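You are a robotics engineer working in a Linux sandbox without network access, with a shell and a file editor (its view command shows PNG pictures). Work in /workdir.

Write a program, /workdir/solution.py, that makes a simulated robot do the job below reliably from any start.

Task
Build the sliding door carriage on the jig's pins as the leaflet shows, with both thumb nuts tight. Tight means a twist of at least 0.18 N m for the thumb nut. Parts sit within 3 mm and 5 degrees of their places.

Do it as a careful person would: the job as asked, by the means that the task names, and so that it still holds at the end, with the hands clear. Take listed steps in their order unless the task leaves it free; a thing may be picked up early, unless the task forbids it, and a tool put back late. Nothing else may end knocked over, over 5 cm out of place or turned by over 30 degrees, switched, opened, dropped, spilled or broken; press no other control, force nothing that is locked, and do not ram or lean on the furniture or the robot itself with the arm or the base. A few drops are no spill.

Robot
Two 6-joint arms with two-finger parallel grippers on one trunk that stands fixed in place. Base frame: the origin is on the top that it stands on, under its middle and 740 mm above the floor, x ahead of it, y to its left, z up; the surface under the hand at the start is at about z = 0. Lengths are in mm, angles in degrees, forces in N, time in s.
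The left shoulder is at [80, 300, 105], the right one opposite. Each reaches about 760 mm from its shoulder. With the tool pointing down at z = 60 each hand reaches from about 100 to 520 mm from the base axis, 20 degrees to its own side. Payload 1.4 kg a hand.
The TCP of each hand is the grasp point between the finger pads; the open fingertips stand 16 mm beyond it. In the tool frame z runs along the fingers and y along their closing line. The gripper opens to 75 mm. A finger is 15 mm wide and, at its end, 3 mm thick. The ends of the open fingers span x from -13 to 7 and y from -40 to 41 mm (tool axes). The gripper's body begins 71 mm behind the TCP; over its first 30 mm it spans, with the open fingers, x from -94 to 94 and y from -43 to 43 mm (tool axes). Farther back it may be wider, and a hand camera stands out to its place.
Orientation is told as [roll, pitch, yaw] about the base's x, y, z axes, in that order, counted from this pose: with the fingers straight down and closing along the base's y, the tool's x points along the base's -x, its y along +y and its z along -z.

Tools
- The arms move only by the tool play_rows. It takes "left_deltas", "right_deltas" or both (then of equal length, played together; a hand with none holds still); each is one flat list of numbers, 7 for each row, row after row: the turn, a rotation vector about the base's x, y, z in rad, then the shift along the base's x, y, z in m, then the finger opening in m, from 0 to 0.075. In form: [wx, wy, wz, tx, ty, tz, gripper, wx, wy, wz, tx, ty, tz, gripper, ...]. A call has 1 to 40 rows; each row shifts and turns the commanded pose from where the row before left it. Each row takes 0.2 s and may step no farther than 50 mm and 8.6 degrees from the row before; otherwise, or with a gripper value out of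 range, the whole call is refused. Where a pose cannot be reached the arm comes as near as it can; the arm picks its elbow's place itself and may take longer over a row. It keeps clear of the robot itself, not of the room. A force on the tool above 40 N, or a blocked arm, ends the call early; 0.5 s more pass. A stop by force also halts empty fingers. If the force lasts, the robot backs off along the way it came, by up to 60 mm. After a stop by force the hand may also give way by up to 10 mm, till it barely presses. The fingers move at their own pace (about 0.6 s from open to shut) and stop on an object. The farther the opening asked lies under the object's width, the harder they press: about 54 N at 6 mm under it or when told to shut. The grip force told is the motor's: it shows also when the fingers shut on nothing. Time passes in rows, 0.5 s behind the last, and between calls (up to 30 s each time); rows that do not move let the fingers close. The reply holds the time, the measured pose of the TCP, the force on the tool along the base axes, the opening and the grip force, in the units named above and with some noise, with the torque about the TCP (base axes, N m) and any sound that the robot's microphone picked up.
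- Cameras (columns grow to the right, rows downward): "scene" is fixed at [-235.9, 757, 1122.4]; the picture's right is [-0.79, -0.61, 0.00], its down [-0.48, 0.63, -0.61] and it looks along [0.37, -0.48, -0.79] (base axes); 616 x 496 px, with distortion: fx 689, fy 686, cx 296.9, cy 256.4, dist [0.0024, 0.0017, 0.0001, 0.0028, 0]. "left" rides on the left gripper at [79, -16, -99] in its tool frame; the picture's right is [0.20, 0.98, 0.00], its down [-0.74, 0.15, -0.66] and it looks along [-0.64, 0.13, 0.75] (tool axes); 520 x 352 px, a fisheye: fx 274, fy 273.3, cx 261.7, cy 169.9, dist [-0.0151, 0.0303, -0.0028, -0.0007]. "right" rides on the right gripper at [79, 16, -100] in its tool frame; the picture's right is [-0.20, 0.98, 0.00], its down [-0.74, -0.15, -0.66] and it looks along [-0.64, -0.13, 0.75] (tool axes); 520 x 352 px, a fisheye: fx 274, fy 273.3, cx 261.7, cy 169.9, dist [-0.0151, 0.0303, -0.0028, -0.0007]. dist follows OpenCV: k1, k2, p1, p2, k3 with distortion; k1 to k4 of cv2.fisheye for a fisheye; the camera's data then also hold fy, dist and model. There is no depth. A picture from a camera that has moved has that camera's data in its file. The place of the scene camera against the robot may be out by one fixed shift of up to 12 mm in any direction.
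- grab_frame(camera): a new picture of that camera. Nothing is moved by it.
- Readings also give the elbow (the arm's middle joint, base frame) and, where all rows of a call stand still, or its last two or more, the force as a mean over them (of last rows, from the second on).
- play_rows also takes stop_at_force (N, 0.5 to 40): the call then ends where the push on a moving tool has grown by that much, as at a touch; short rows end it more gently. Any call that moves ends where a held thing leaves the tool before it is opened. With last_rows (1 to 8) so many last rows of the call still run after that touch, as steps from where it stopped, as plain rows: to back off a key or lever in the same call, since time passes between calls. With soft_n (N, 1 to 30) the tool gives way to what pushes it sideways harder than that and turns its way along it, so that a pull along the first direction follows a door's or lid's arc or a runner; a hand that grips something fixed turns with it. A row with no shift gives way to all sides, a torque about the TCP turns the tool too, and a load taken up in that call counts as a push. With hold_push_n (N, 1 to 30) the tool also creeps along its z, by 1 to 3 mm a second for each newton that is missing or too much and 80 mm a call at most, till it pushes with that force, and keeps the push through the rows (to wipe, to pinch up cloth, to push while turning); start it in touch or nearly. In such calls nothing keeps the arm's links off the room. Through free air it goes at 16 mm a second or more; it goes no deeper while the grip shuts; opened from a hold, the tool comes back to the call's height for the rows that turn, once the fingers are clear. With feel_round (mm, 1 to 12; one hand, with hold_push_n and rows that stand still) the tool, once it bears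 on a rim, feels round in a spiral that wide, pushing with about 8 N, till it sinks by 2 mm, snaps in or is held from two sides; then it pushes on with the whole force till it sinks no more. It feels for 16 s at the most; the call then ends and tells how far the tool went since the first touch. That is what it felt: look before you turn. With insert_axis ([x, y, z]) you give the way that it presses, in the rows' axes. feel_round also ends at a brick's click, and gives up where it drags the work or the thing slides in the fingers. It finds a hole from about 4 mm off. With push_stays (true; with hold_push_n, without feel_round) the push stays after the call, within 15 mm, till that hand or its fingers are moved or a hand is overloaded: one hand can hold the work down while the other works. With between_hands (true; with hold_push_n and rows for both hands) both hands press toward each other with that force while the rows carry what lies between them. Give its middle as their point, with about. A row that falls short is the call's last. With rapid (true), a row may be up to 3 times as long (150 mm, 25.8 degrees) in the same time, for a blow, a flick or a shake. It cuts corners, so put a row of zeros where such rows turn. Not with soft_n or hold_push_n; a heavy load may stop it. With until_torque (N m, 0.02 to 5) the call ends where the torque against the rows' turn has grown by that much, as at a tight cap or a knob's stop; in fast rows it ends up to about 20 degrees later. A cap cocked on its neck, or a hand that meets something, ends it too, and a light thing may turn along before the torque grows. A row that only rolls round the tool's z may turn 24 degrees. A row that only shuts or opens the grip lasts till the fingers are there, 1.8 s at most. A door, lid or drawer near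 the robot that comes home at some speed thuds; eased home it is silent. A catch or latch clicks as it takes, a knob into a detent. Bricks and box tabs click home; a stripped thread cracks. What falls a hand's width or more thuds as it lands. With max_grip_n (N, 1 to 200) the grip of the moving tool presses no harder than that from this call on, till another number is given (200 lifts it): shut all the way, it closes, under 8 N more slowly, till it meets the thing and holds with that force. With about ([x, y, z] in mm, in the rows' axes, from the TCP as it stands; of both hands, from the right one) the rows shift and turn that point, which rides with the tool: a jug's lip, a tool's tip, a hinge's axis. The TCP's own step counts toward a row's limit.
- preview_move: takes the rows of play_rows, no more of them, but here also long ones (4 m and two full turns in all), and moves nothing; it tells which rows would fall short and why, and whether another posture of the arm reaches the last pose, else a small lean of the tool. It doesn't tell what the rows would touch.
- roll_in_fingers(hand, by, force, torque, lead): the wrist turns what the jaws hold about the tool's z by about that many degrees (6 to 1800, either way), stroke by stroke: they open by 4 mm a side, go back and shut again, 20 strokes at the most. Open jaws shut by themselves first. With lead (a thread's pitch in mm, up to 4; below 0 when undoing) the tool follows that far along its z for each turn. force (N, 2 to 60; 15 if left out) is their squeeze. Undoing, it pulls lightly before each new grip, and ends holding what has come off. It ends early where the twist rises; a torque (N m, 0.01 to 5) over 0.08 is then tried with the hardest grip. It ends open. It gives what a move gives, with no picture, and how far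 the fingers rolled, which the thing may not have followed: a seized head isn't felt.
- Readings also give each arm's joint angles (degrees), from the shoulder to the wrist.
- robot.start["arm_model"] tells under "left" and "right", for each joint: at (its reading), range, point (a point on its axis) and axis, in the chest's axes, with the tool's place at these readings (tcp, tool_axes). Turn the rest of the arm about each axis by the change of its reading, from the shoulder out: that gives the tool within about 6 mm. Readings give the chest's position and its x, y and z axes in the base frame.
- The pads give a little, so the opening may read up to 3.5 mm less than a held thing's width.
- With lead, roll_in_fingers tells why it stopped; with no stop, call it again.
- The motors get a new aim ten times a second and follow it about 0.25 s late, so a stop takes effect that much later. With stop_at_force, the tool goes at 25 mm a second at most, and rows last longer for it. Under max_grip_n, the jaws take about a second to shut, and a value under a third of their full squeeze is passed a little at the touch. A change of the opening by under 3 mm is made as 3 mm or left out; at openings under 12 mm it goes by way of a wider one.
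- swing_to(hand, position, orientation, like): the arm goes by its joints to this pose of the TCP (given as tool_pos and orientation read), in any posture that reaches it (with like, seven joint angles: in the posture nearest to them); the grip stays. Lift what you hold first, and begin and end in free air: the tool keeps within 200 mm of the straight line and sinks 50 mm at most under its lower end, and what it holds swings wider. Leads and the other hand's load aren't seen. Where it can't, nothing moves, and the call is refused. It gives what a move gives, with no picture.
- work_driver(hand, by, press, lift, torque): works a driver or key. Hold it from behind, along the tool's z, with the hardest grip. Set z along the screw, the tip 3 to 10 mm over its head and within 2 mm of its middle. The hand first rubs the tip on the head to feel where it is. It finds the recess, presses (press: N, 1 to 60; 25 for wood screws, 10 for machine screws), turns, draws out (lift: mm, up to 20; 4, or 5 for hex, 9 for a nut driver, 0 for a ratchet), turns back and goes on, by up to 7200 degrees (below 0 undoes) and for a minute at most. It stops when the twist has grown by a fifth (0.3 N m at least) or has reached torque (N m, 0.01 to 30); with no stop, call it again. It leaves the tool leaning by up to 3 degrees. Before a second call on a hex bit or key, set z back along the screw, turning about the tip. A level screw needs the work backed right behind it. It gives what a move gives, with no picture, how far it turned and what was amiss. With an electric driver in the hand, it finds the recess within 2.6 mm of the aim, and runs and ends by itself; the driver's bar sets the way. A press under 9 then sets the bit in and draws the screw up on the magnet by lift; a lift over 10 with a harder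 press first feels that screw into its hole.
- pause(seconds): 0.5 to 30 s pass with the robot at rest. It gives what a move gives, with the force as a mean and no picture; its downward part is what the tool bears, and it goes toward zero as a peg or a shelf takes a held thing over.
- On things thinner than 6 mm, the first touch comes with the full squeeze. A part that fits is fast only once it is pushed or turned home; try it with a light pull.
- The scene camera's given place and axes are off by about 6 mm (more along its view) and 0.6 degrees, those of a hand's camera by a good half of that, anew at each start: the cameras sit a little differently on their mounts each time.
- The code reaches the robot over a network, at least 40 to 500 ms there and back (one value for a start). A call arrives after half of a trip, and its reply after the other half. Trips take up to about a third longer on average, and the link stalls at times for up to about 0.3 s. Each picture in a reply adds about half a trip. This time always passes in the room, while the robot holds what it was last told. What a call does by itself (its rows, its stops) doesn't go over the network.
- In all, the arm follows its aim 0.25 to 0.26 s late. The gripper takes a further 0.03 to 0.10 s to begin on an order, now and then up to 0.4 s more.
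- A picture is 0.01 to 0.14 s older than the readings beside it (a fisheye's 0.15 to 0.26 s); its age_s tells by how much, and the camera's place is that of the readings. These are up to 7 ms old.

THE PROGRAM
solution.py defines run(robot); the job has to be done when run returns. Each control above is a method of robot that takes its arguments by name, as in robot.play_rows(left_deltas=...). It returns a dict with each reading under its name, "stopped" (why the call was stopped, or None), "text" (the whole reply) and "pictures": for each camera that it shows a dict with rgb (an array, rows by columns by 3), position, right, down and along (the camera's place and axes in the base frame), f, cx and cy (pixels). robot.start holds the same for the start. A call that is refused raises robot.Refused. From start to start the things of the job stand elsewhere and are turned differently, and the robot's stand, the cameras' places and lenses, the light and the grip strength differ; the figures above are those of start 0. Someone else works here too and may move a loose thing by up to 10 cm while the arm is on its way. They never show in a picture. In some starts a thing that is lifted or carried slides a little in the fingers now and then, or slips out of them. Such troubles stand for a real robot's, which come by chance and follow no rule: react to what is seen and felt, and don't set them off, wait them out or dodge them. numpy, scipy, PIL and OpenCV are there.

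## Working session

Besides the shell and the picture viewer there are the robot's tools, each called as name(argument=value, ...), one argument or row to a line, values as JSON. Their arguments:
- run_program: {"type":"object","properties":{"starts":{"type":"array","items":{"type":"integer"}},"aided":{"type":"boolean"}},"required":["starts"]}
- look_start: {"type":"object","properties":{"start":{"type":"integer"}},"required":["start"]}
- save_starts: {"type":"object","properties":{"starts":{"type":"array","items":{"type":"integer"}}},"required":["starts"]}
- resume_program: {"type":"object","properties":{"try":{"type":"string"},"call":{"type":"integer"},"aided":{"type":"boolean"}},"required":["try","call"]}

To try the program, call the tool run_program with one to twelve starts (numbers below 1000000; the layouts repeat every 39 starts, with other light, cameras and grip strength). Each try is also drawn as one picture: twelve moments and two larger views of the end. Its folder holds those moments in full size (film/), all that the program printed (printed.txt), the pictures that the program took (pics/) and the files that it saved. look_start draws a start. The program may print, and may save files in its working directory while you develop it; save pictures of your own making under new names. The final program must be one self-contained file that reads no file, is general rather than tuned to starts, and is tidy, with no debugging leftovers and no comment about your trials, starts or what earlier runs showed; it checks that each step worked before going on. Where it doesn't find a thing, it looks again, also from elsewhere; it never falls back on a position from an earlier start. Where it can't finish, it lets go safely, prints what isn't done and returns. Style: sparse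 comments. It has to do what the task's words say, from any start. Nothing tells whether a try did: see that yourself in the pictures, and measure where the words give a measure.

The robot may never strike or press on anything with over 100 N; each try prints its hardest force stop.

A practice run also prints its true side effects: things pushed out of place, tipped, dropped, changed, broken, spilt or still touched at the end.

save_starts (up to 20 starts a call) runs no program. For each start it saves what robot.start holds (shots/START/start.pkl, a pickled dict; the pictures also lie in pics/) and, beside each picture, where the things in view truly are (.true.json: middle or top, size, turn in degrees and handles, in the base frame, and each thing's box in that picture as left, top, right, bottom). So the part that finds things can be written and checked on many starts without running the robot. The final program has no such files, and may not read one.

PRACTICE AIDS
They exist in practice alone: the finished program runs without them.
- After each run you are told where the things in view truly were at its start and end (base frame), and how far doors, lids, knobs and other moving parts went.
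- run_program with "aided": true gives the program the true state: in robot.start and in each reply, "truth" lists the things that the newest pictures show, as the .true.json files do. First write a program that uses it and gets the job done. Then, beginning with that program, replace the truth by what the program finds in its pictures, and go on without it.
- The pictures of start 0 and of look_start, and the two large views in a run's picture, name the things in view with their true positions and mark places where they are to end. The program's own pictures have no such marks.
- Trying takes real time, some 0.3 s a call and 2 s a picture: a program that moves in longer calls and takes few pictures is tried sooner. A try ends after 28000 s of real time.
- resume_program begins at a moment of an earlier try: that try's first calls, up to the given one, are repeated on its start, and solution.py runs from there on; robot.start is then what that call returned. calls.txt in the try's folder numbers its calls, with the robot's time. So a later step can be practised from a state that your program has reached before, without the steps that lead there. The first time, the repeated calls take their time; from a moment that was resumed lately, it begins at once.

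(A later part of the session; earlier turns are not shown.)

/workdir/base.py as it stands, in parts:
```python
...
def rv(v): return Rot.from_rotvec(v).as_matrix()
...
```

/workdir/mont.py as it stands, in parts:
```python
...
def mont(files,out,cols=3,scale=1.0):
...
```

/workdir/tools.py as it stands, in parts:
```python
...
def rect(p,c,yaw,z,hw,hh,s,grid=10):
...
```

```bash
cd /workdir && cat base.py exlib.py ex3.py core0.py ba.py tools.py mont.py
```

```text
import numpy as np, cv2
from scipy.spatial.transform import Rotation as Rot
R0=np.diag([-1.,1.,-1.])
def rpy2R(o): return Rot.from_euler('xyz',o,degrees=True).as_matrix()@R0
def R2rpy(R): return Rot.from_matrix(R@R0).as_euler('xyz',degrees=True)
def rv(v): return Rot.from_rotvec(v).as_matrix()
def logR(R): return Rot.from_matrix(R).as_rotvec()
def camR(p):
    R=np.array([p['right'],p['down'],p['along']],float).T
    u,_,vt=np.linalg.svd(R); return u@vt
def project_c(p,X):
    X=np.asarray(X,float); d=p['dist']
    if p['model']=='fisheye':
        r=np.hypot(X[...,0],X[...,1])+1e-12; th=np.arctan2(r,X[...,2]); t2=th*th
        s=th*(1+t2*(d[0]+t2*(d[1]+t2*(d[2]+t2*d[3]))))/r
        x,y=X[...,0]*s,X[...,1]*s
    else:
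        a,b=X[...,0]/X[...,2],X[...,1]/X[...,2]; r2=a*a+b*b; k=1+r2*(d[0]+r2*(d[1]+r2*d[4]))
        x=a*k+2*d[2]*a*b+d[3]*(r2+2*a*a); y=b*k+d[2]*(r2+2*b*b)+2*d[3]*a*b
    return np.stack([p['f']*x+p['cx'],p['fy']*y+p['cy']],-1)
def project(p,X): return project_c(p,(np.asarray(X,float)-p['position'])@camR(p))
def rays_c(p,uv):
    uv=np.asarray(uv,float); d=p['dist']
    x=(uv[...,0]-p['cx'])/p['f']; y=(uv[...,1]-p['cy'])/p['fy']
    if p['model']=='fisheye':
        rd=np.hypot(x,y)+1e-12; th=rd.copy()
        for _ in range(8):
            t2=th*th; th=rd/(1+t2*(d[0]+t2*(d[1]+t2*(d[2]+t2*d[3]))))
        return np.stack([x/rd*np.sin(th),y/rd*np.sin(th),np.cos(th)],-1)
    a,b=x.copy(),y.copy()
    for _ in range(8):
        r2=a*a+b*b; k=1+r2*(d[0]+r2*(d[1]+r2*d[4]))
        a,b=(x-2*d[2]*a*b-d[3]*(r2+2*a*a))/k,(y-d[2]*(r2+2*b*b)-2*d[3]*a*b)/k
    v=np.stack([a,b,np.ones_like(a)],-1); return v/np.linalg.norm(v,axis=-1,keepdims=True)
def onplane(p,uv,z=0):
    d=rays_c(p,uv)@camR(p).T; c=np.asarray(p['position'],float)
    return c+d*((z-c[2])/d[...,2])[...,None]

class Kin:
    """Screw-axis model of one arm; q holds the six real joints in degrees."""
    REAL=[0,1,3,4,5,6]
    def __init__(s,m,chest):
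        g=lambda k:np.array(m[k],float)[s.REAL]
        s.q0=g('at'); s.lim=g('range'); s.pt=g('point')+chest
        s.ax=g('axis'); s.ax/=np.linalg.norm(s.ax,axis=1)[:,None]
        s.tcp=np.array(m['tcp'])+chest
        u,_,vt=np.linalg.svd(np.array(m['tool_axes']).T); s.Rt=u@vt
        s.K=[np.array([[0,-a[2],a[1]],[a[2],0,-a[0]],[-a[1],a[0],0]]) for a in s.ax]
        s.K2=[k@k for k in s.K]
    def fk(s,q,jac=False):
        R=np.eye(3); t=np.zeros(3); P=[];A=[]
        for i,d in enumerate(np.radians(np.asarray(q)-s.q0)):
            P.append(R@s.pt[i]+t); A.append(R@s.ax[i])
            Q=np.eye(3)+np.sin(d)*s.K[i]+(1-np.cos(d))*s.K2[i]
            t=t+R@(s.pt[i]-Q@s.pt[i]); R=R@Q
        p=R@s.tcp+t
        if not jac: return p,R@s.Rt
        P=np.array(P);A=np.array(A)
        return p,R@s.Rt,np.vstack([np.cross(A,p-P).T,A.T]),P,A
    def ik(s,p,R,q,margin=2.):
        q=np.array(q,float); W=np.array([1,1,1,200,200,200.])
        for _ in range(60):
            p1,R1,J,_,_=s.fk(q,True)
            e=np.r_[p-p1,logR(R@R1.T)]*W
            if np.abs(e).max()<0.05: return q
            J=J*W[:,None]
            d=np.degrees(np.linalg.solve(J.T@J+25*np.eye(6),J.T@e))
            d*=min(1,20/np.abs(d).max())
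            qn=np.clip(q+d,s.lim[:,0]+margin,s.lim[:,1]-margin)
            if np.abs(qn-q).max()<1e-3: break
            q=qn
        return None
import pickle
class X:
    def __init__(s,robot):
        s.r=robot; s.st=dict(robot.start); s.log=[]; s.g={'left':75,'right':75}
        s.K={h:Kin(robot.start['arm_model'][h],np.array(robot.start['chest position'])) for h in s.g}
        s.truth=robot.start.get('truth')
    def pose(s,h): return np.array(s.st[h+'_tool_pos'],float), rpy2R(s.st[h+'_orientation'])
    def q(s,h): return np.array(s.st[h+'_joint angles'])[Kin.REAL]
    def rows(s,h,rows,**kw):
        r=s.r.play_rows(**{h+'_deltas':[float(x) for row in rows for x in row]},**kw); s.st.update(r)
        if r['stopped'] or 'out of reach' in r['text']: print('!!',r['stopped'],[l for l in r['text'].split('\n') if 'reach' in l])
        return r
    def ik(s,h,p,R):
        sg=1 if h=='left' else -1
        az=np.degrees(np.arctan2(p[1]-sg*300,p[0]-60))
        yaw=(np.degrees(np.arctan2(-R[1,0],-R[0,0]))-az+180)%360-180
        return s.K[h].ik(np.array(p,float),R,[-sg*az,25,75,60,90,sg*yaw],4)
    def go(s,h,p,R,g=None,still=2,quiet=False):
        if g is not None: s.g[h]=g
        q1=s.ik(h,p,R)
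        if q1 is None: print('no ik',h,p,R2rpy(R)); return False
        q0=s.q(h); K=s.K[h]; n=1
        while True:
            P=[s.pose(h)]+[K.fk(q0+(q1-q0)*t) for t in np.arange(1,n+1)/n]
            rows=[[*logR(b[1]@a[1].T),*((b[0]-a[0])/1000),s.g[h]/1000] for a,b in zip(P,P[1:])]
            A=np.array(rows)
            if np.linalg.norm(A[:,:3],axis=1).max()<0.14 and np.linalg.norm(A[:,3:6],axis=1).max()<0.035: break
            n+=1
        rows+=[[0]*6+[s.g[h]/1000]]*still
        for i in range(0,len(rows),40): r=s.rows(h,rows[i:i+40])
        if not quiet: print(h,'cmd',np.round(p,1),np.round(R2rpy(R),1),'got',r[h+'_tool_pos'],r[h+'_orientation'],r[h+'_ft_force'],r['time'])
        return True
    def d(s,h,dp,w=(0,0,0),n=1,still=2,g=None,**kw):
        if g is not None: s.g[h]=g
        return s.rows(h,[[*(np.array(w)/n),*(np.array(dp)/n/1000),s.g[h]/1000]]*n+[[0]*6+[s.g[h]/1000]]*still,**kw)
    def pic(s,c,tag=''):
        r=s.r.grab_frame(camera=c); p=r['pictures'][c]
        s.log.append(dict(cam=c,tag=tag,pic=p,st={k:v for k,v in s.st.items() if k not in('pictures','text','truth')},truth=r.get('truth')))
        return p
    def save(s): pickle.dump(s.log,open('log.pkl','wb'))
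def toolR(h,p,tilt,yaw):
    az=np.arctan2(p[1]-(300 if h=='left' else -300),p[0]-60)
    return rv([0,0,az])@rv([0,-np.radians(tilt),0])@rpy2R([0,0,yaw])
def run(robot):
    x=X(robot)
    lf=[t for t in x.truth if t['name']=='leaflet'][0]; c=np.array(lf['centre'][:2]+[0.]); Rl=rv([0,0,np.radians(lf['yaw'])])
    def free(p,R):
        P=p+np.array([(0,0,16),(-94,0,-71),(-44,60,-71),(-44,-60,-71),(0,60,-60),(0,-60,-60),(94,0,-90),(-130,0,-160)])@R.T
        Q=(P-c)@Rl
        d=np.maximum.reduce([np.abs(Q[:,0])-210,(-96-Q[:,1])*.81+Q[:,2]*.59,Q[:,1]-100])
        return d.min()>40
    def at(h,az,r,z,t=0,yaw=0):
        sg=1 if h=='left' else -1; a=np.radians(az)*sg
        p=np.array([60+r*np.cos(a),sg*300+r*np.sin(a),z]); return p,toolR(h,p,t,yaw)
    def tr(h,p,R,g=None):
        if not free(p,R): print('blocked',h,p); return False
        return x.go(h,p,R,g,still=1,quiet=True)
    def sweep(h,az0,az1,r):
        return all(free(*at(h,a,r,140)) for a in np.linspace(az0,az1,12))
    cur={}
    for h in('left','right'):
        sg=1 if h=='left' else -1
        az=-x.q(h)[0]*sg*sg*(1 if h=='left' else -1)*(1 if h=='left' else 1)
        p=x.pose(h)[0]; az=np.degrees(np.arctan2(p[1]-sg*300,p[0]-60))*sg
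        tr(h,*at(h,az,170,140),g=2); cur[h]=az
        if sweep(h,az,80,170): tr(h,*at(h,80,170,140)); cur[h]=80
        else: tr(h,*at(h,-50,170,140)); cur[h]=-50
    x.pic('scene')
    jig=c+Rl@[41,-228,0]
    for h in('left','right'):
        sg=1 if h=='left' else -1; park=cur[h]
        for az in (80,40,0,-30,-60):
            if sweep(h,cur[h],az,170) and tr(h,*at(h,az,170,145)): cur[h]=az; x.pic(h,'ring')
        d=jig-[60,sg*300,0]; az=np.degrees(np.arctan2(d[1],d[0]))*sg; r=min(np.hypot(d[0],d[1]),500)
        if az>-75 and sweep(h,cur[h],az,170):
            tr(h,*at(h,az,170,145)); cur[h]=az
            for dr,z,t,yaw in((-60,140,12,0),(-10,115,15 if r<450 else 25,45),(-10,115,15 if r<450 else 25,-45)):
                if tr(h,*at(h,az,r+dr,z,t,yaw)): x.pic(h,'jig')
            tr(h,*at(h,az,170,145))
        if h=='left': tr(h,*at(h,park,170,140))
    x.pic('scene')
    x.save()
# offline dimension fitting version of the shapes (fixed sample counts)
exec(open('/workdir/src/a_geom.py').read())
class Shape:
    def __init__(s,boxes=(),cyls=(),slots=(),bores=(),hidden=(),counts=None,step=2.0):
        s.boxes=np.array(list(boxes)+list(hidden),float).reshape(-1,6); s.cyls=np.array(cyls,float).reshape(-1,5)
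        P,T,A,B=[],[],[],[]; s.counts=[]
        def cnt(L):
            n=counts[len(s.counts)] if counts else max(1,int(L/step)); s.counts.append(n); return n
        def seg(p,q,a,b):
            L=norm(q-p); n=cnt(L-2); m=min(1.2,L/3)/L; t=m+(1-2*m)*(np.arange(n)+.5)/n
            P.append(p+np.outer(t,q-p)); T.append(np.tile((q-p)/L,(n,1))); A.append(np.tile(a,(n,1))); B.append(np.tile(b,(n,1)))
        def ring(x,y,r,z,up,out):
            n=cnt(max(2*np.pi*r,16*step)); a=np.arange(n)*2*np.pi/n; e=np.c_[np.cos(a),np.sin(a),0*a]
            P.append(e*r+[x,y,z]); T.append(np.cross(EZ,e)); A.append(np.tile(EZ*up,(n,1))); B.append(e*out)
        I=np.eye(3)
        for b in boxes:
            b=np.reshape(b,(3,2))
            for k in range(3):
                i,j=(k+1)%3,(k+2)%3
                for si in(0,1):
                    for sj in (0,1):
                        p=I[i]*b[i,si]+I[j]*b[j,sj]; seg(p+I[k]*b[k,0],p+I[k]*b[k,1],I[i]*(2*si-1),I[j]*(2*sj-1))
        for x,y,r,z0,z1 in cyls: ring(x,y,r,z1,1,1); ring(x,y,r,z0,-1,1)
        n0=sum(len(p) for p in P)
        for x0,x1,y0,y1,z in slots:
            c=np.array([[x0,y0,z],[x1,y0,z],[x1,y1,z],[x0,y1,z]],float)
            for k in range(4): seg(c[k],c[(k+1)%4],EZ,EZ)
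        for x,y,r,z in bores: ring(x,y,r,z,1,0)
        s.P,s.T,s.A,s.B=[np.vstack(v) for v in (P,T,A,B)]
        ins=np.array([s.inside(s.P+.1*(a*s.A+b*s.B)) for a,b in((1,1),(1,-1),(-1,1),(-1,-1))])
        n=ins.sum(0); s.keep=(n==1)|(n==3); s.keep[n0:]=~ins[0,n0:]
        s.concave=(n==3)
        s.out=np.where(s.concave[:,None],(~ins[1])[:,None]*(s.A-s.B)+(~ins[2])[:,None]*(s.B-s.A),s.A+s.B)
        s.side=[cnt(c[4]-c[3]-2) for c in s.cyls]
    def inside(s,P):
        m=np.zeros(len(P),bool)
        for b in s.boxes: m|=((P>b[::2])&(P<b[1::2])).all(1)
        for x,y,r,z0,z1 in s.cyls: m|=(np.hypot(P[:,0]-x,P[:,1]-y)<r)&(P[:,2]>z0)&(P[:,2]<z1)
        return m
    def blocks(s,P,C):
        D=C-P; D=np.where(np.abs(D)<1e-9,1e-9,D); m=np.zeros(len(P),bool)
        for b in s.boxes:
            t0,t1=(b[::2]-P)/D,(b[1::2]-P)/D
            m|=np.maximum(np.minimum(t0,t1).max(1),0)<np.minimum(np.maximum(t0,t1).min(1),1)
        for x,y,r,z0,z1 in s.cyls:
            o=P[:,:2]-[x,y]; a=(D[:,:2]**2).sum(1); b=(o*D[:,:2]).sum(1); q=b*b-a*((o*o).sum(1)-r*r); w=np.sqrt(np.maximum(q,0))
            t0,t1=(z0-P[:,2])/D[:,2],(z1-P[:,2])/D[:,2]
            m|=(q>0)&(np.maximum(np.maximum((-b-w)/a,np.minimum(t0,t1)),0)<np.minimum(np.minimum((-b+w)/a,np.maximum(t0,t1)),1))
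        return m
    def allpts(s,C):
        P,T,O,K=[s.P],[s.T],[s.out],[s.keep]
        for (x,y,r,z0,z1),n in zip(s.cyls,s.side):
            d=C[:2]-[x,y]; a=np.arctan2(d[1],d[0]); b=np.arccos(min(1,r/norm(d)))
            for g in(a-b,a+b):
                e=np.array([np.cos(g),np.sin(g),0]); z=z0+(z1-z0)*(np.arange(n)+1)/(n+1)
                P.append(e*r+np.c_[0*z+x,0*z+y,z]); T.append(np.tile(EZ,(n,1))); O.append(np.tile(e,(n,1))); K.append(np.ones(n,bool))
        return np.vstack(P),np.vstack(T),np.vstack(O),np.concatenate(K)
def normals(pic,Tco,P,T):
    uv=pic.project(apply(Tco,P)); d=pic.project(apply(Tco,P+.1*T))-uv; L=norm(d,axis=1)
    t=d/(L[:,None]+1e-12); return uv,np.c_[-t[:,1],t[:,0]],L*10
def search(pic,uv,n,R):
    s=np.arange(-R-1,R+1.01,.5); t=np.c_[n[:,1],-n[:,0]]
    G=uv[:,None,None]+s[None,:,None,None]*n[:,None,None]+np.array([-1.,0,1])[None,None,:,None]*t[:,None,None]
    v=pic.sample(pic.smooth,G).mean(2); g=norm(v[:,2:]-v[:,:-2],axis=2); s=s[1:-1]
    pk=(g[:,1:-1]>=g[:,:-2])&(g[:,1:-1]>g[:,2:])
    sc=np.where(pk,np.sqrt(g[:,1:-1])*np.exp(-.5*(s[1:-1]/(R*.8))**2),0); i=sc.argmax(1)+1; r=np.arange(len(uv))
    a,b,c=g[r,i-1],g[r,i],g[r,i+1]
    return s[i]+.25*(a-c)/np.minimum(a-2*b+c,-1e-6), np.where(sc.max(1)>0,b,0)
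def coarse(pic,uv,n,R):
    gx=cv2.Sobel(pic.smooth,-1,1,0)/8; gy=cv2.Sobel(pic.smooth,-1,0,1)/8
    ang=np.arctan2(n[:,1],n[:,0])%np.pi; b=np.round(ang/np.pi*8).astype(int)%8
    S=np.zeros((2*R+1,2*R+1)); U=np.round(uv).astype(int)
    for k in range(8):
        a=k*np.pi/8; g=norm(gx*np.cos(a)+gy*np.sin(a),axis=2); o=norm(-gx*np.sin(a)+gy*np.cos(a),axis=2)
        g=np.maximum(g-.5*o,0); g=g/(g+6); g[pic.hidden]=.15; g=cv2.GaussianBlur(g.astype(np.float32),(0,0),1.); g=np.pad(g,R,constant_values=.15)
        for u,v in U[b==k]: S+=g[v:v+2*R+1,u:u+2*R+1]
    i=np.unravel_index(S.argmax(),S.shape); return np.array([i[1]-R,i[0]-R],float),S.max()/len(uv)
from core0 import *
import pickle,sys
from mont import mont
D0=dict(f_hx=85,f_hy=25,f_t=6,f_lx=60,f_lw=12,f_ly=51,f_lt=4,f_py=39,f_px=60,f_pr=4.5,f_sx=43,f_sr=4,f_sh=44,f_cx=5,f_cy=8,f_ch=20,f_ex=74,f_ew=2.5,f_ey=8,f_eh=20,
 j_hx=125,j_y0=-60,j_y1=60,j_t=16,j_fy=40,j_fh=28,j_fx=125,j_px=60,j_py=25,j_pr=4,j_ph=30,j_sx=112,j_sy0=-50,j_sy1=24,j_sr=4,
 b_hx=85,b_hy=14,b_t=4,b_px=43,b_pr=4.6,b_gx=18,b_gy=4,b_gh=17,
 k_hx=13,k_hy=18,k_h=18,k_sx=5.5,k_sy=8.5,k_nx=8,k_ny=36,k_nh=10,
 u_hx=10,u_hy=17,u_h=18,u_sx=3,u_sy=8.5,
 w_hx=10,w_hy=17,w_h=18,w_sx=3,w_sy=8.5,w_fx=21,w_fx0=10,w_fy=20,w_fh=16,
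 e_r=22,e_h=15,e_b=7.5,e_g=3,n_r=14,n_h=16,n_b=4.3,s_r=7,s_h=19,s_fr=11,s_fh=2,s_b=4.5)
def shape(name,D,counts=None):
    globals().update(D); S=lambda **k:Shape(counts=counts,**k); pm=(-1,1)
    if name=='frame': return S(boxes=[(-f_hx,f_hx,-f_hy,f_hy,0,f_t),(-f_cx,f_cx,-f_cy,f_cy,f_t,f_ch)]+[(s*f_lx-f_lw,s*f_lx+f_lw,f_hy,f_ly,0,f_lt) for s in pm]+[(s*f_ex-f_ew,s*f_ex+f_ew,-f_ey,f_ey,f_t,f_eh) for s in pm],cyls=[(s*f_sx,0,f_sr,f_t,f_sh) for s in pm],bores=[(s*f_px,f_py,f_pr,f_lt) for s in pm])
    if name=='jig': return S(boxes=[(-j_hx,j_hx,j_y0,j_y1,0,j_t),(-j_hx,j_hx,j_fy,j_y1,j_t,j_fh)],cyls=[(s*j_px,j_py,j_pr,j_t,j_ph) for s in pm],bores=[(s*j_sx,y,j_sr,j_t) for s in pm for y in(j_sy0,j_sy1)])
    if name=='bar': return S(boxes=[(-b_hx,b_hx,-b_hy,b_hy,0,b_t),(-b_gx,b_gx,-b_gy,b_gy,b_t,b_gh)],bores=[(s*b_px,0,b_pr,b_t) for s in pm])
    if name=='block': return S(boxes=[(-k_hx,k_hx,-k_hy,k_hy,0,k_h),(-k_nx,k_nx,-k_ny,-k_hy,0,k_nh)],slots=[(-k_sx,k_sx,-k_sy,k_sy,k_h)])
    if name=='buffer': return S(boxes=[(-u_hx,u_x1,-u_hy,u_hy,0,u_h)],slots=[(-u_sx,u_sx,-u_sy,u_sy,u_h)],hidden=[(u_x1,26,-8,8,1,17)])
    if name=='wiper': return S(boxes=[(-w_x0,w_hx,-w_hy,w_hy,0,w_h),(-w_fx,-w_x0,-w_fy,w_fy,0,w_fh)],slots=[(-w_sx,w_sx,-w_sy,w_sy,w_h)])
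    if name=='wheel': return S(cyls=[(0,0,e_r,0,e_h)],bores=[(0,0,e_b,e_h)])
    if name=='nut': return S(cyls=[(0,0,n_r,0,n_h)],bores=[(0,0,n_b,n_h)])
    if name=='bush': return S(cyls=[(0,0,s_fr,0,s_fh),(0,0,s_r,s_fh,s_h)],bores=[(0,0,s_b,s_h)])
OFF=dict(frame=(0,12),block=(0,-9),buffer=(8.5,0),wiper=(-6.5,0))
def truth_pose(t):
    n=t['name'].split()[-1]; o=OFF.get(n,(0,0))
    return n,flat(t['centre'][0],t['centre'][1],rad(t['yaw']))@shift(-o[0],-o[1])
def darkmask(pic):
    g=pic.rgb.max(2); m=(g<np.percentile(g[:110],60)*.62).astype(np.uint8); m[:112]=0; m[330:,170:370]=1
    m=cv2.morphologyEx(m,cv2.MORPH_CLOSE,np.ones((3,3),np.uint8))
    n,l=cv2.connectedComponents(m); m=ndimage.binary_fill_holes(l==l[345,260]); m[290:]=True
    return cv2.dilate(m.astype(np.uint8),np.ones((9,9),np.uint8))>0
def visible(pic,Twc,objs,SH,k):
    n,To=objs[k]; Tco=inv(Twc)@To; C=inv(Tco)[:3,3]; sh=SH[n]
    P,T,O,K=sh.allpts(C); uv,nn,L=normals(pic,Tco,P,T); dist=norm(P-C,axis=1)
    K=K&pic.clear(uv)&(L>.35*274/dist)&(apply(Tco,P)[:,2]>20)
    idx=np.flatnonzero(K)
    if len(idx)==0: return idx,P,uv,nn
    Q=P[idx]+.15*O[idx]; b=sh.blocks(Q,C)
    for j,(m,Tm) in enumerate(objs):
        if j!=k and norm(Tm[:3,3]-To[:3,3])<220: b|=SH[m].blocks(apply(inv(Tm)@To,Q),apply(inv(Tm),Twc[:3,3]))
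    return idx[~b],P,uv,nn
def draw(pic,Twc,objs,SH,s=2):
    a=cv2.resize(pic.rgb[...,::-1].astype(np.uint8),None,fx=s,fy=s,interpolation=cv2.INTER_CUBIC)
    for k in range(len(objs)):
        idx,P,uv,nn=visible(pic,Twc,objs,SH,k)
        for u,v in uv[idx]: cv2.circle(a,(int(((u+.5)*s-.5)*8),int(((v+.5)*s-.5)*8)),5,(0,255,0),-1,cv2.LINE_AA,3)
    return cv2.rotate(a,cv2.ROTATE_180)
from base import rpy2R
FH=[np.array([(5,0,16),(5.4,2.8,16.6),(-7,0,15),(-7,2.8,15),(5.6,7.5,-11),(5.6,0,-11),(-30,1,-11),(-30,5,-11)]),
    np.array([(5.6,7.5,-11),(5.6,0,-11),(-30,1,-11),(-30,5,-11),(5.5,24.4,-51),(5.5,25,-68),(5.5,0,-68),(-75,3,-62),(-65,20,-68)])]
def gripmask(pic,M,w):
    m=np.zeros((pic.h,pic.w),np.uint8)
    for sg in(-1,1):
        for H in FH:
            V=(H+[0,w/2,0])*[1,sg,1]; V=np.vstack([V,((V[:,None]+V[None])/2).reshape(-1,3)])
            cv2.fillConvexPoly(m,cv2.convexHull(np.round(pic.project(apply(inv(M),V))).astype(np.int32)),1)
    m[272:,80:480]=1
    return cv2.dilate(m,np.ones((7,7),np.uint8))>0
def jac6(pic,X,n):
    # d(residual)/d(small motion of the points in the camera frame)
    g=np.stack([((pic.project(X+e*.01)-pic.project(X-e*.01))*n).sum(1)/.02 for e in np.eye(3)],1)
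    return g
from scipy.spatial import cKDTree
def windows(uv,n,alluv,alln,R):
    k=min(40,len(alluv)); _,j=cKDTree(alluv).query(uv,k); d=alluv[j]-uv[:,None]
    s=(d*n[:,None]).sum(2); t=d[...,0]*n[:,None,1]-d[...,1]*n[:,None,0]
    riv=(np.abs(t)<2.5)&(np.abs((alln[j]*n[:,None]).sum(2))>.7)&(np.abs(s)>.35+.25*np.abs(t))
    return np.where(riv&(s<0),s,-99).max(1),np.where(riv&(s>0),s,99).min(1)
def search2(pic,uv,n,R,lo,hi):
    s=np.arange(-np.ceil(R)-1,np.ceil(R)+1.01,.5); t=np.c_[n[:,1],-n[:,0]]
    G=uv[:,None,None]+s[None,:,None,None]*n[:,None,None]+np.array([-1.,0,1])[None,None,:,None]*t[:,None,None]
    v=pic.sample(pic.smooth,G).mean(2); g=norm(v[:,2:]-v[:,:-2],axis=2); s=s[1:-1]
    pk=(g[:,1:-1]>=g[:,:-2])&(g[:,1:-1]>g[:,2:])&(s[1:-1]>lo[:,None]*.5)&(s[1:-1]<hi[:,None]*.5)
    sc=np.where(pk,np.sqrt(g[:,1:-1])*np.exp(-.5*(s[1:-1]/(R*.8))**2),0); i=sc.argmax(1)+1; r=np.arange(len(uv))
    a,b,c=g[r,i-1],g[r,i],g[r,i+1]
    return np.where(sc.max(1)>0,s[i]+.25*(a-c)/np.minimum(a-2*b+c,-1e-6),0), np.where(sc.max(1)>0,b,0)
D0.update(j_y1=66,j_fy=44,j_py=28,j_pr=3,j_sx=113,j_sy0=-48,j_sy1=31,j_sr=3.5,f_ex=75,f_pr=4.3,n_b=4,j_t=16,j_fh=27,j_ph=30,f_ch=19,f_eh=19)

D0.update(u_hx=9,u_x1=12,w_hx=9,w_x0=12,w_fx=22,u_sx=3.2,w_sx=3.2,u_sy=8.2,w_sy=8.2,k_sx=5.2,k_sy=8.2,f_hy=26,f_t=8,f_ly=50,f_lt=5,f_cx=4.5,f_cy=7.5,f_ex=77,f_ey=7.5,j_t=18,j_fh=29,j_ph=32,b_t=5,s_fh=3)
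import os
GAM=float(os.environ.get('GAM',2.2))
_init=Picture.__init__
def init(s,d):
    _init(s,d); s.smooth=cv2.GaussianBlur((150/GAM)*((s.rgb+1)/150)**GAM,(0,0),.6)
Picture.__init__=init
from base import *
from mont import mont
import pickle
def rect(p,c,yaw,z,hw,hh,s,grid=10):
    xs=(np.arange(int(2*hw*s))+.5)/s-hw; ys=hh-(np.arange(int(2*hh*s))+.5)/s
    G=np.stack([*np.meshgrid(xs,ys),np.zeros((len(ys),len(xs)))],-1)@rv([0,0,np.radians(yaw)]).T+[c[0],c[1],z]
    uv=project(p,G).astype(np.float32)
    a=cv2.remap(p['rgb'][...,::-1].copy(),uv[...,0],uv[...,1],cv2.INTER_CUBIC)
    if grid:
        o=a.copy()
        for x in np.arange(-(hw//grid)*grid,hw+1,grid): cv2.line(o,(int((x+hw)*s),0),(int((x+hw)*s),9999),(0,0,255) if x==0 else (0,255,0),1)
        for y in np.arange(-(hh//grid)*grid,hh+1,grid): cv2.line(o,(0,int((hh-y)*s)),(9999,int((hh-y)*s)),(0,0,255) if y==0 else (0,255,0),1)
        a=cv2.addWeighted(a,.75,o,.25,0)
    return a
import sys,cv2,numpy as np
def mont(files,out,cols=3,scale=1.0):
    ims=[cv2.imread(f) if isinstance(f,str) else f for f in files]
    ims=[cv2.resize(i,None,fx=scale,fy=scale,interpolation=cv2.INTER_CUBIC if scale>1 else cv2.INTER_AREA) for i in ims]
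    h=max(i.shape[0] for i in ims); w=max(i.shape[1] for i in ims)
    rows=(len(ims)+cols-1)//cols
    M=np.zeros((rows*h,cols*w,3),np.uint8)
    for k,i in enumerate(ims):
        M[k//cols*h:k//cols*h+i.shape[0],k%cols*w:k%cols*w+i.shape[1]]=i
    cv2.imwrite(out,M)
if __name__=='__main__':
    mont(sys.argv[4:],sys.argv[1],int(sys.argv[2]),float(sys.argv[3]))
```

```bash
cd /workdir && cat > sv1.py <<'E'
import pickle,cv2,numpy as np
from mont import mont
S=[0,1,2,7,9,12,17,19,25,30,37,38]
ims=[]
for s in S:
    L=pickle.load(open(f'runs/006_start{s}/log.pkl','rb'))
    a=[l for l in L if l['cam']=='scene'][0]['pic']['rgb'][...,::-1].copy()
    cv2.putText(a,str(s),(5,25),0,.9,(0,0,255),2); ims.append(a)
    print(s,[(l['cam'][0],l['tag']) for l in L].__len__())
mont(ims[:6],'v/a.png',3); mont(ims[6:],'v/b.png',3)
print(L[0]['truth'])
E
python3 sv1.py
```

```text
0 18
1 18
2 18
7 18
9 18
12 18
17 18
19 18
25 15
30 18
37 18
38 16
[{'name': 'carriage frame', 'centre': [427.0, 87.0, 22.0], 'size': [170.0, 76.0, 44.0], 'yaw': 101.0, 'tilt': 0, 'foot_top_z': [0.0, 44.0]}, {'name': 'axle bush', 'centre': [702.0, 125.0, 10.0], 'size': [22.0, 22.0, 19.0], 'yaw': -135.0, 'tilt': 0, 'foot_top_z': [0.0, 19.0]}, {'name': 'grooved door wheel', 'centre': [761.0, -47.0, 8.0], 'size': [44.0, 44.0, 15.0], 'yaw': -102.0, 'tilt': 0, 'foot_top_z': [0.0, 15.0]}, {'name': 'axle bush', 'centre': [212.0, -38.0, 10.0], 'size': [22.0, 22.0, 19.0], 'yaw': -82.0, 'tilt': 0, 'foot_top_z': [0.0, 19.0]}, {'name': 'grooved door wheel', 'centre': [329.0, 87.0, 8.0], 'size': [44.0, 44.0, 15.0], 'yaw': 21.0, 'tilt': 0, 'foot_top_z': [0.0, 15.0]}, {'name': 'anti-jump block', 'centre': [113.0, -128.0, 9.0], 'size': [26.0, 54.0, 18.0], 'yaw': 45.0, 'tilt': 0, 'foot_top_z': [0.0, 18.0]}, {'name': 'end buffer',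 'centre': [14.0, -92.0, 9.0], 'size': [35.0, 34.0, 18.0], 'yaw': 179.0, 'tilt': 0, 'foot_top_z': [0.0, 18.0]}, {'name': 'track wiper', 'centre': [516.0, -185.0, 9.0], 'size': [31.0, 40.0, 18.0], 'yaw': -133.0, 'tilt': 0, 'foot_top_z': [0.0, 18.0]}, {'name': 'cover bar', 'centre': [192.0, 178.0, 9.0], 'size': [170.0, 28.0, 17.0], 'yaw': -11.0, 'tilt': 0, 'foot_top_z': [0.0, 17.0]}, {'name': 'thumb nut', 'centre': [564.0, -108.0, 8.0], 'size': [28.0, 28.0, 16.0], 'yaw': -76.0, 'tilt': 0, 'foot_top_z': [0.0, 16.0]}, {'name': 'thumb nut', 'centre': [204.0, -229.0, 8.0], 'size': [28.0, 28.0, 16.0], 'yaw': -109.0, 'tilt': 0, 'foot_top_z': [0.0, 16.0]}, {'name': 'leaflet', 'centre': [454.0, -364.0, 133.0], 'size': [420.0, 193.0, 265.0], 'yaw': -177.0, 'tilt': 0, 'foot_top_z': [0.0, 265.0]}]
```

View /workdir/v/a.png

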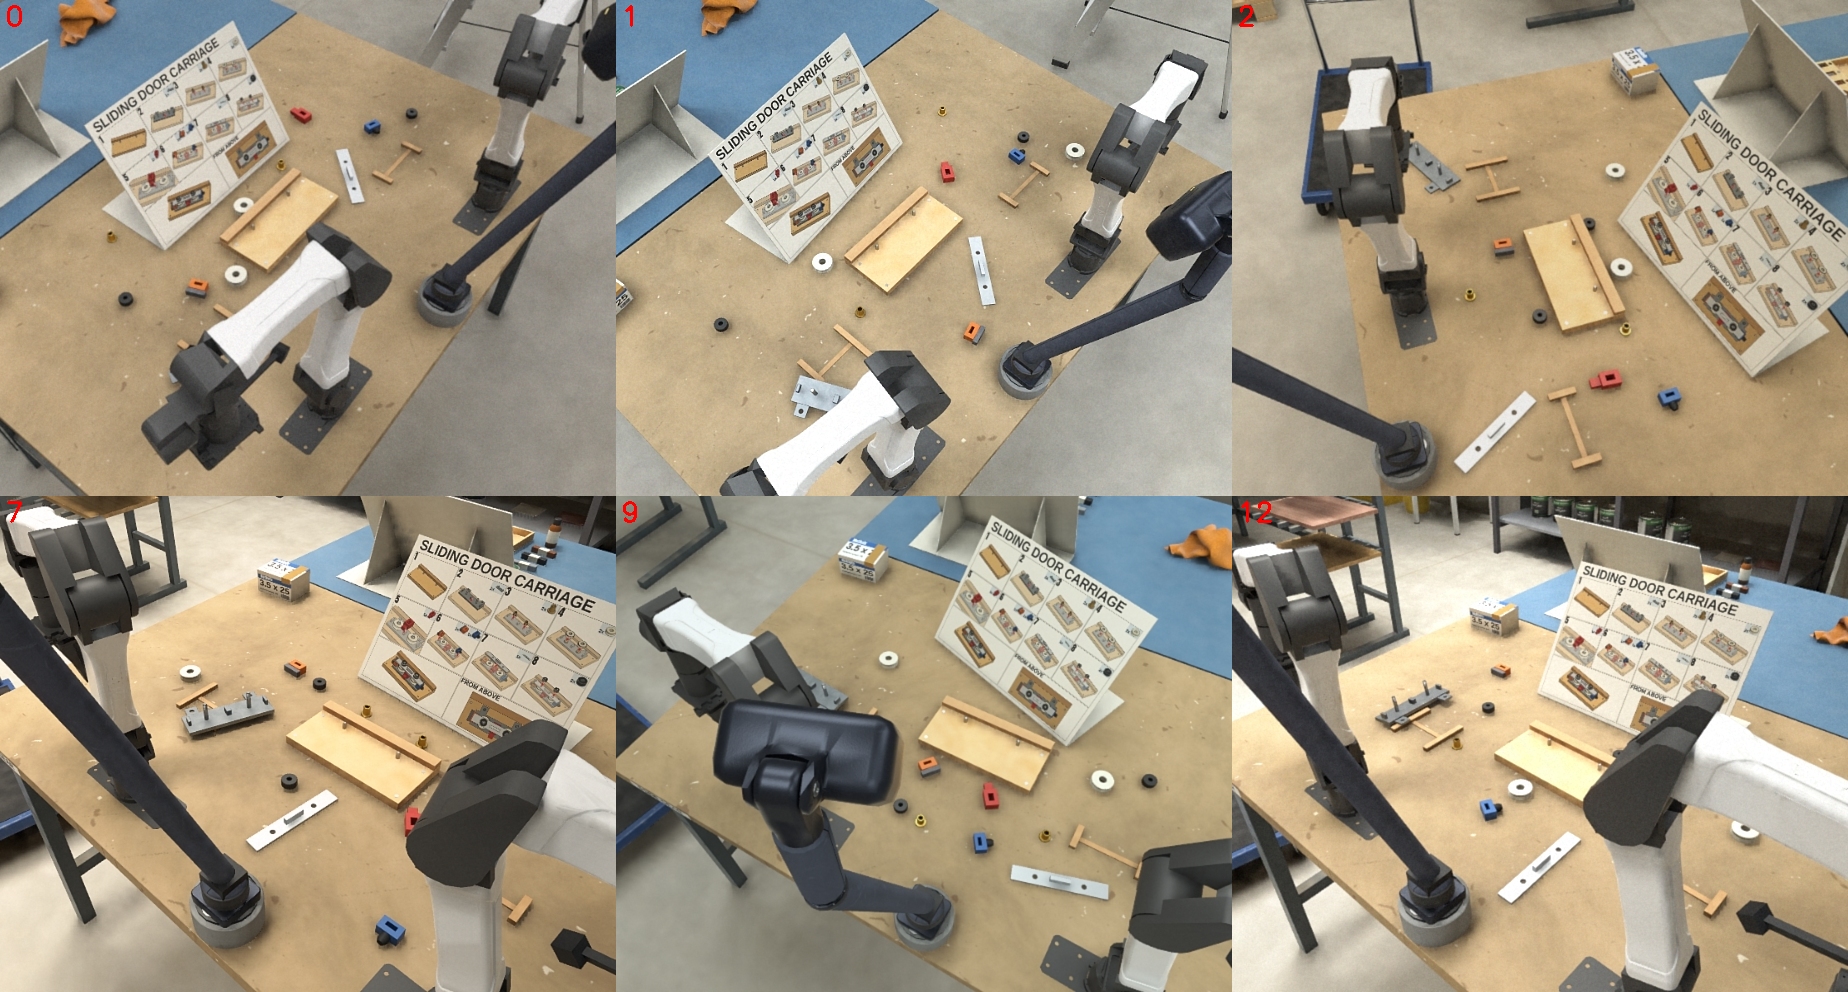

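View /workdir/v/b.png

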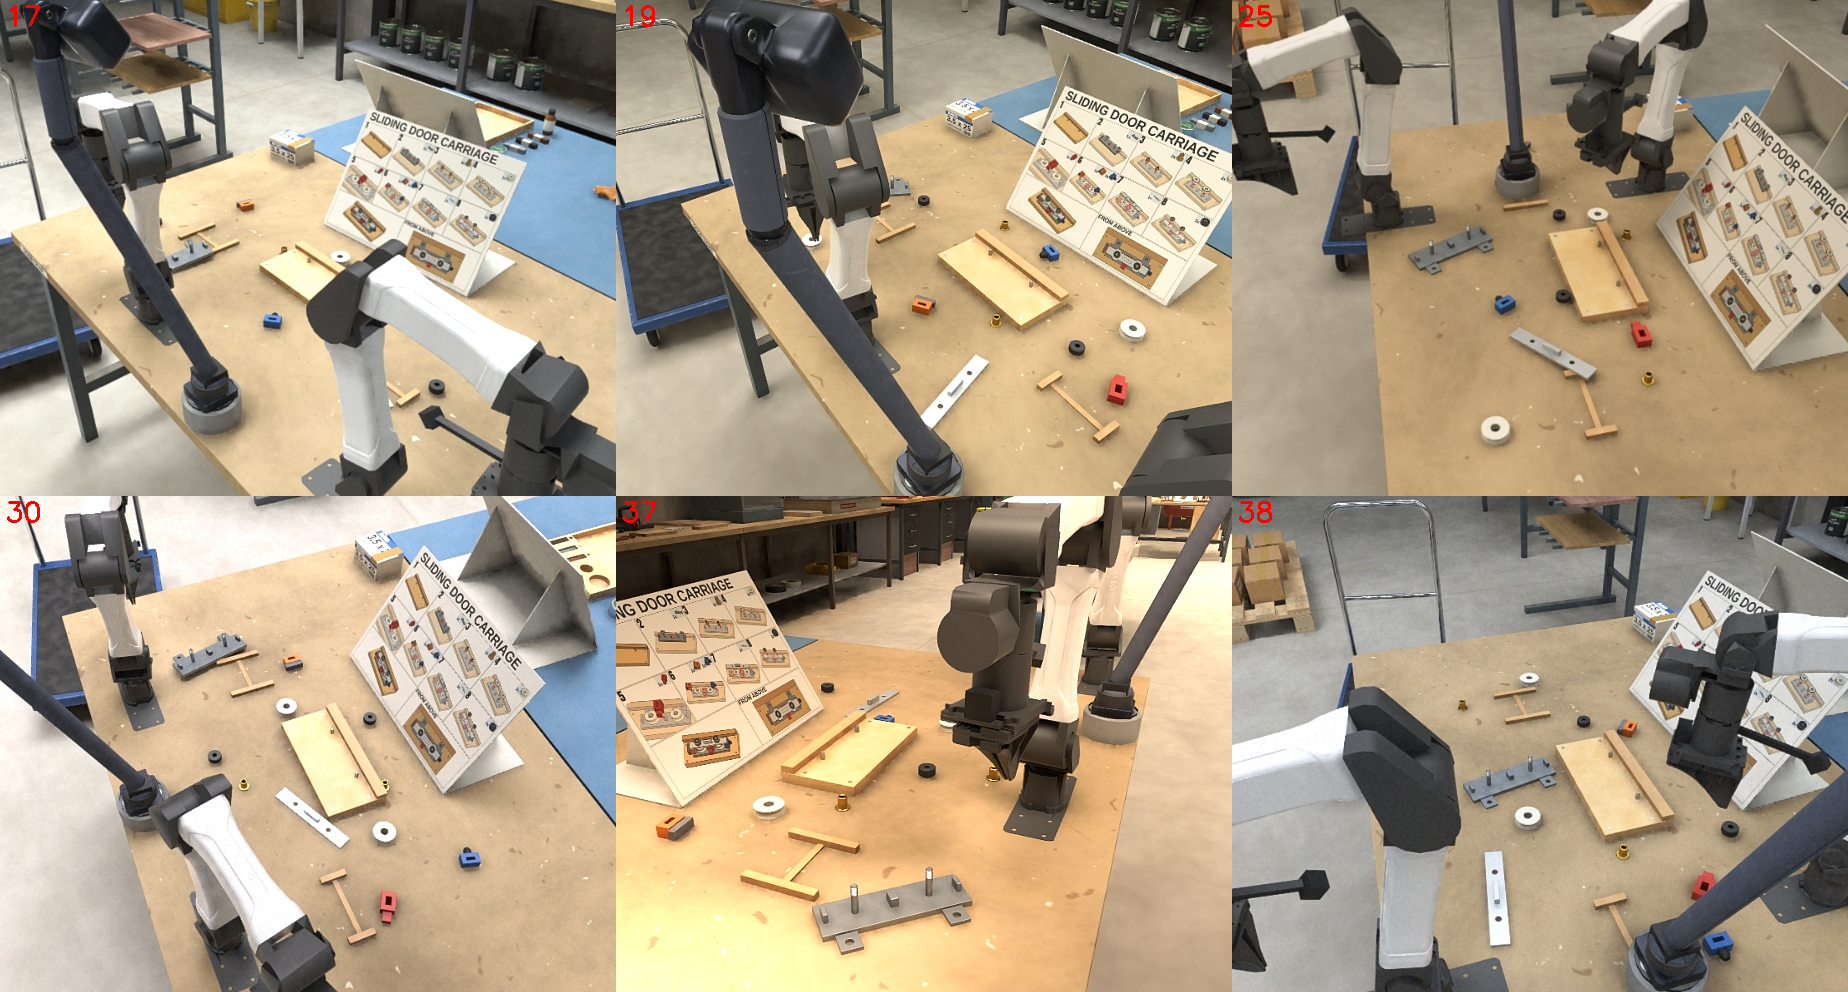

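```bash
cd /workdir && cat > sv2.py <<'E'
from tools import *
import sys
S=[0,1,2,7,9,12,17,19,25,30,37,38]
ims=[]
for s in S:
    L=pickle.load(open(f'runs/006_start{s}/log.pkl','rb'))
    l=[l for l in L if l['cam']=='scene'][0]; p=l['pic']
    lf=[t for t in l['truth'] if t['name']=='leaflet'][0]
    c=np.array(lf['centre'][:2]+[0])+rv([0,0,np.radians(lf['yaw'])])@[0,-250,0]
    a=rect(p,c,lf['yaw'],10,450,300,.7,50)
    cv2.putText(a,str(s),(5,25),0,.9,(0,0,255),2); ims.append(a)
mont(ims,'v/a.png',3)
E
python3 sv2.py
```

```text
Traceback (most recent call last):
  File "/workdir/sv2.py", line 8, in <module>
    lf=[t for t in l['truth'] if t['name']=='leaflet'][0]
       ~~~~~~~~~~~~~~~~~~~~~~~~~~~~~~~~~~~~~~~~~~~~~~~^^^
IndexError: list index out of range
```

View /workdir/v/a.png

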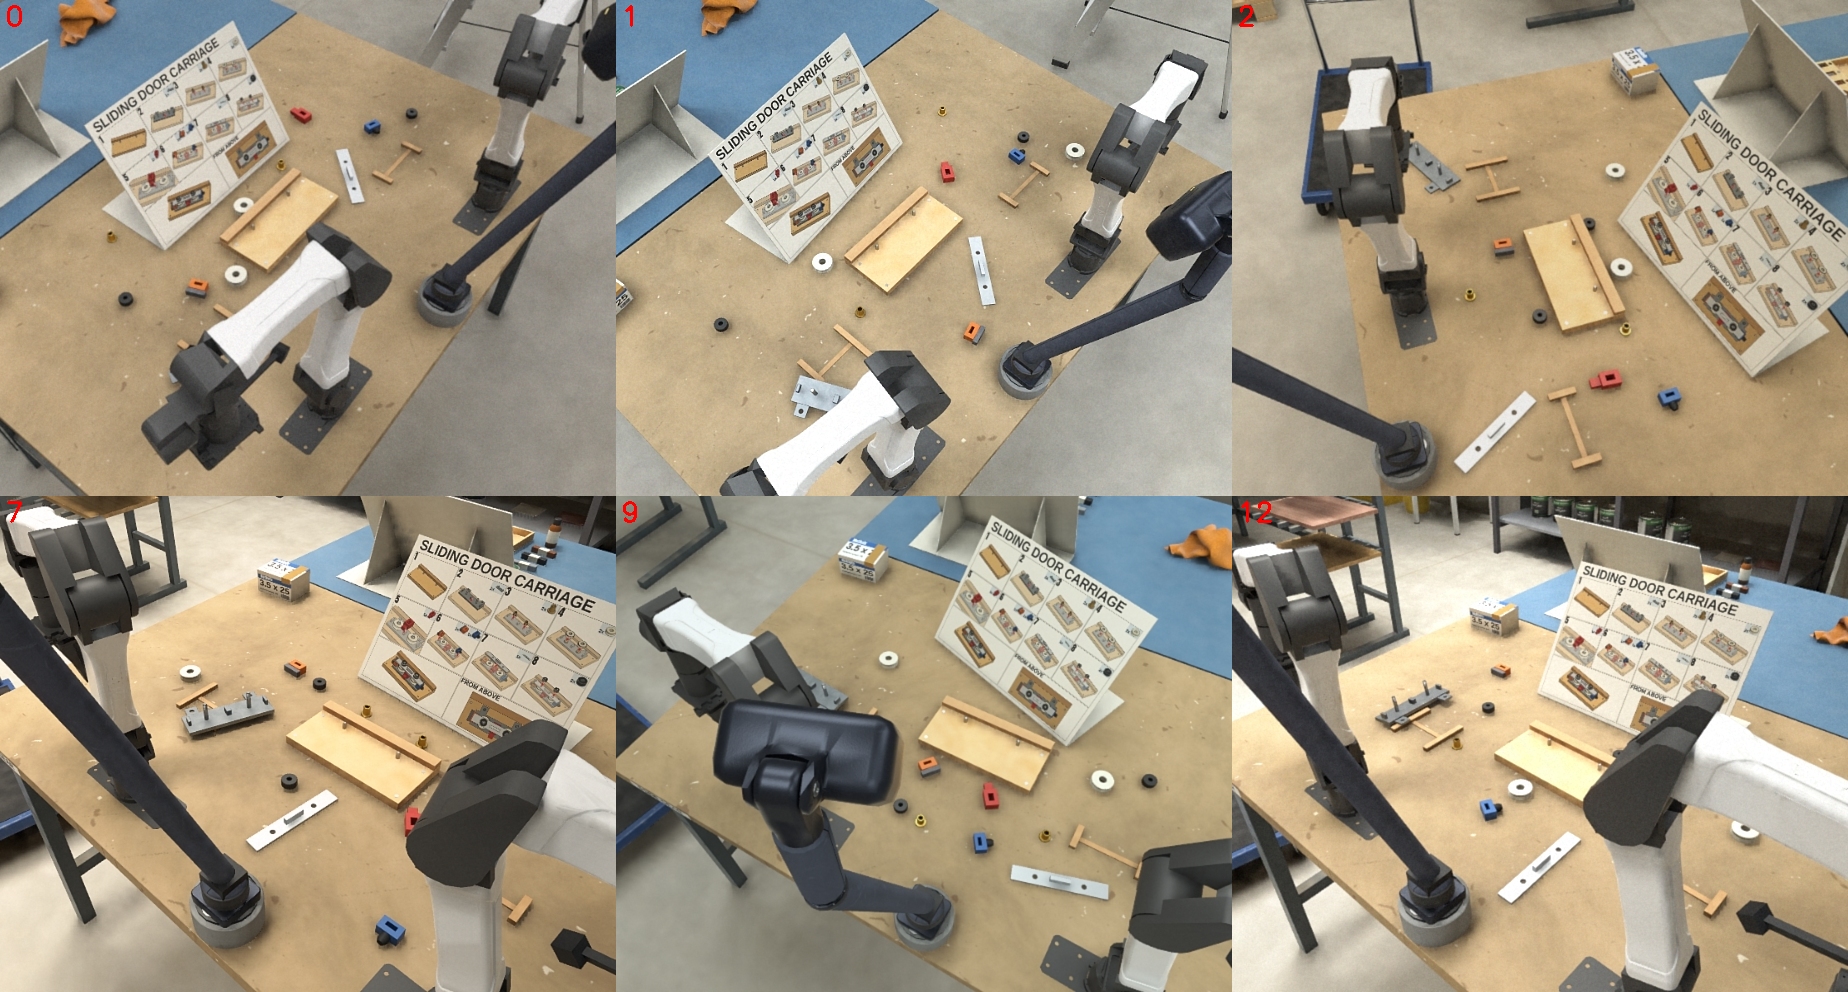

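```bash
cd /workdir && ls shots/0 shots/0/pics && cat > tr.py <<'E'
import json,glob,pickle
def truth(s):
    out=[]
    for f in sorted(glob.glob(f'/workdir/shots/{s}/pics/*.true.json')):
        d=json.load(open(f)); d=d['things'] if isinstance(d,dict) and 'things' in d else d
        for t in d:
            if not any(o['name']==t['name'] and o['centre']==t['centre'] for o in out): out.append(t)
    try:
        for l in pickle.load(open(f'/workdir/runs/006_start{s}/log.pkl','rb')):
            for t in l['truth'] or []:
                if not any(o['name']==t['name'] and abs(o['centre'][0]-t['centre'][0])+abs(o['centre'][1]-t['centre'][1])<5 for o in out): out.append(t)
    except FileNotFoundError: pass
    return out
E
head -c 600 shots/0/pics/*scene*.true.json; python3 -c "
from tr import *
for s in range(40):
    T=truth(s); print(s,len(T),[(t['centre'][:2],t['yaw']) for t in T if t['name']=='leaflet'])
"
sed -i "s/lf=\[t for t in l\['truth'\] if/lf=[t for t in truth(s) if/; 1a from tr import truth" sv2.py; python3 sv2.py
```

```text
shots/0:
pics
start.pkl

shots/0/pics:
000_left.json
000_left.png
000_left.true.json
000_right.json
000_right.png
000_right.true.json
000_scene.json
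000_scene.png
000_scene.true.json
{"time_s": 0.0, "things": [{"name": "carriage frame", "centre": [237.0, 432.0, 28.0], "size": [170.0, 76.0, 44.0], "yaw": -28.0, "tilt": 4, "foot_top_z": [-1.0, 57.0], "box": [168, 350, 240, 444]}, {"name": "axle bush", "centre": [640.0, 270.0, 10.0], "size": [22.0, 22.0, 19.0], "yaw": 88.0, "tilt": 0, "foot_top_z": [0.0, 19.0], "box": [107, 231, 118, 243]}, {"name": "grooved door wheel", "centre": [364.0, 190.0, 8.0], "size": [44.0, 44.0, 15.0], "yaw": -152.0, "tilt": 0, "foot_top_z": [0.0, 15.0], "box": [225, 268, 246, 287]}, {"name": "axle bush", "centre": [487.0, -113.0, 10.0], "size": [220 13 [([621.0, 17.0], -90.0)]
1 13 [([648.0, -69.0], -84.0)]
2 12 [([663.0, 187.0], -78.0)]
3 12 [([626.0, 97.0], -76.0)]
4 13 [([608.0, -89.0], -89.0)]
5 13 [([660.0, -31.0], -90.0)]
6 12 [([588.0, 69.0], -95.0)]
7 12 [([655.0, 12.0], -94.0)]
8 13 [([563.0, -18.0], -95.0)]
9 12 [([628.0, 86.0], -110.0)]
10 11 [([648.0, 3.0], -86.0)]
11 12 [([660.0, 16.0], -85.0)]
12 12 [([656.0, 81.0], -89.0)]
13 12 [([664.0, 61.0], -100.0)]
14 13 [([607.0, -44.0], -90.0)]
15 13 [([647.0, -108.0], -92.0)]
16 13 [([656.0, -172.0], -94.0)]
17 12 [([674.0, 153.0], -85.0)]
18 12 [([669.0, 217.0], -100.0)]
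19 12 [([672.0, 244.0], -86.0)]
20 13 [([630.0, 59.0], -84.0)]
21 13 [([646.0, -84.0], -86.0)]
22 13 [([655.0, -96.0], -79.0)]
23 13 [([638.0, -39.0], -91.0)]
24 13 [([624.0, -94.0], -86.0)]
25 12 [([417.0, 358.0], 1.0)]
26 13 [([617.0, 51.0], -95.0)]
27 12 [([664.0, 129.0], -102.0)]
28 12 [([671.0, 195.0], -87.0)]
29 12 [([653.0, 193.0], -92.0)]
30 13 [([646.0, 27.0], -88.0)]
31 12 [([642.0, 132.0], -87.0)]
32 13 [([600.0, 96.0], -95.0)]
33 13 [([615.0, -23.0], -88.0)]
34 11 []
35 12 [([640.0, -109.0], -93.0)]
36 12 [([639.0, 172.0], -81.0)]
37 12 [([630.0, 314.0], -89.0)]
38 12 [([454.0, -364.0], -177.0)]
39 13 [([621.0, 17.0], -90.0)]
```

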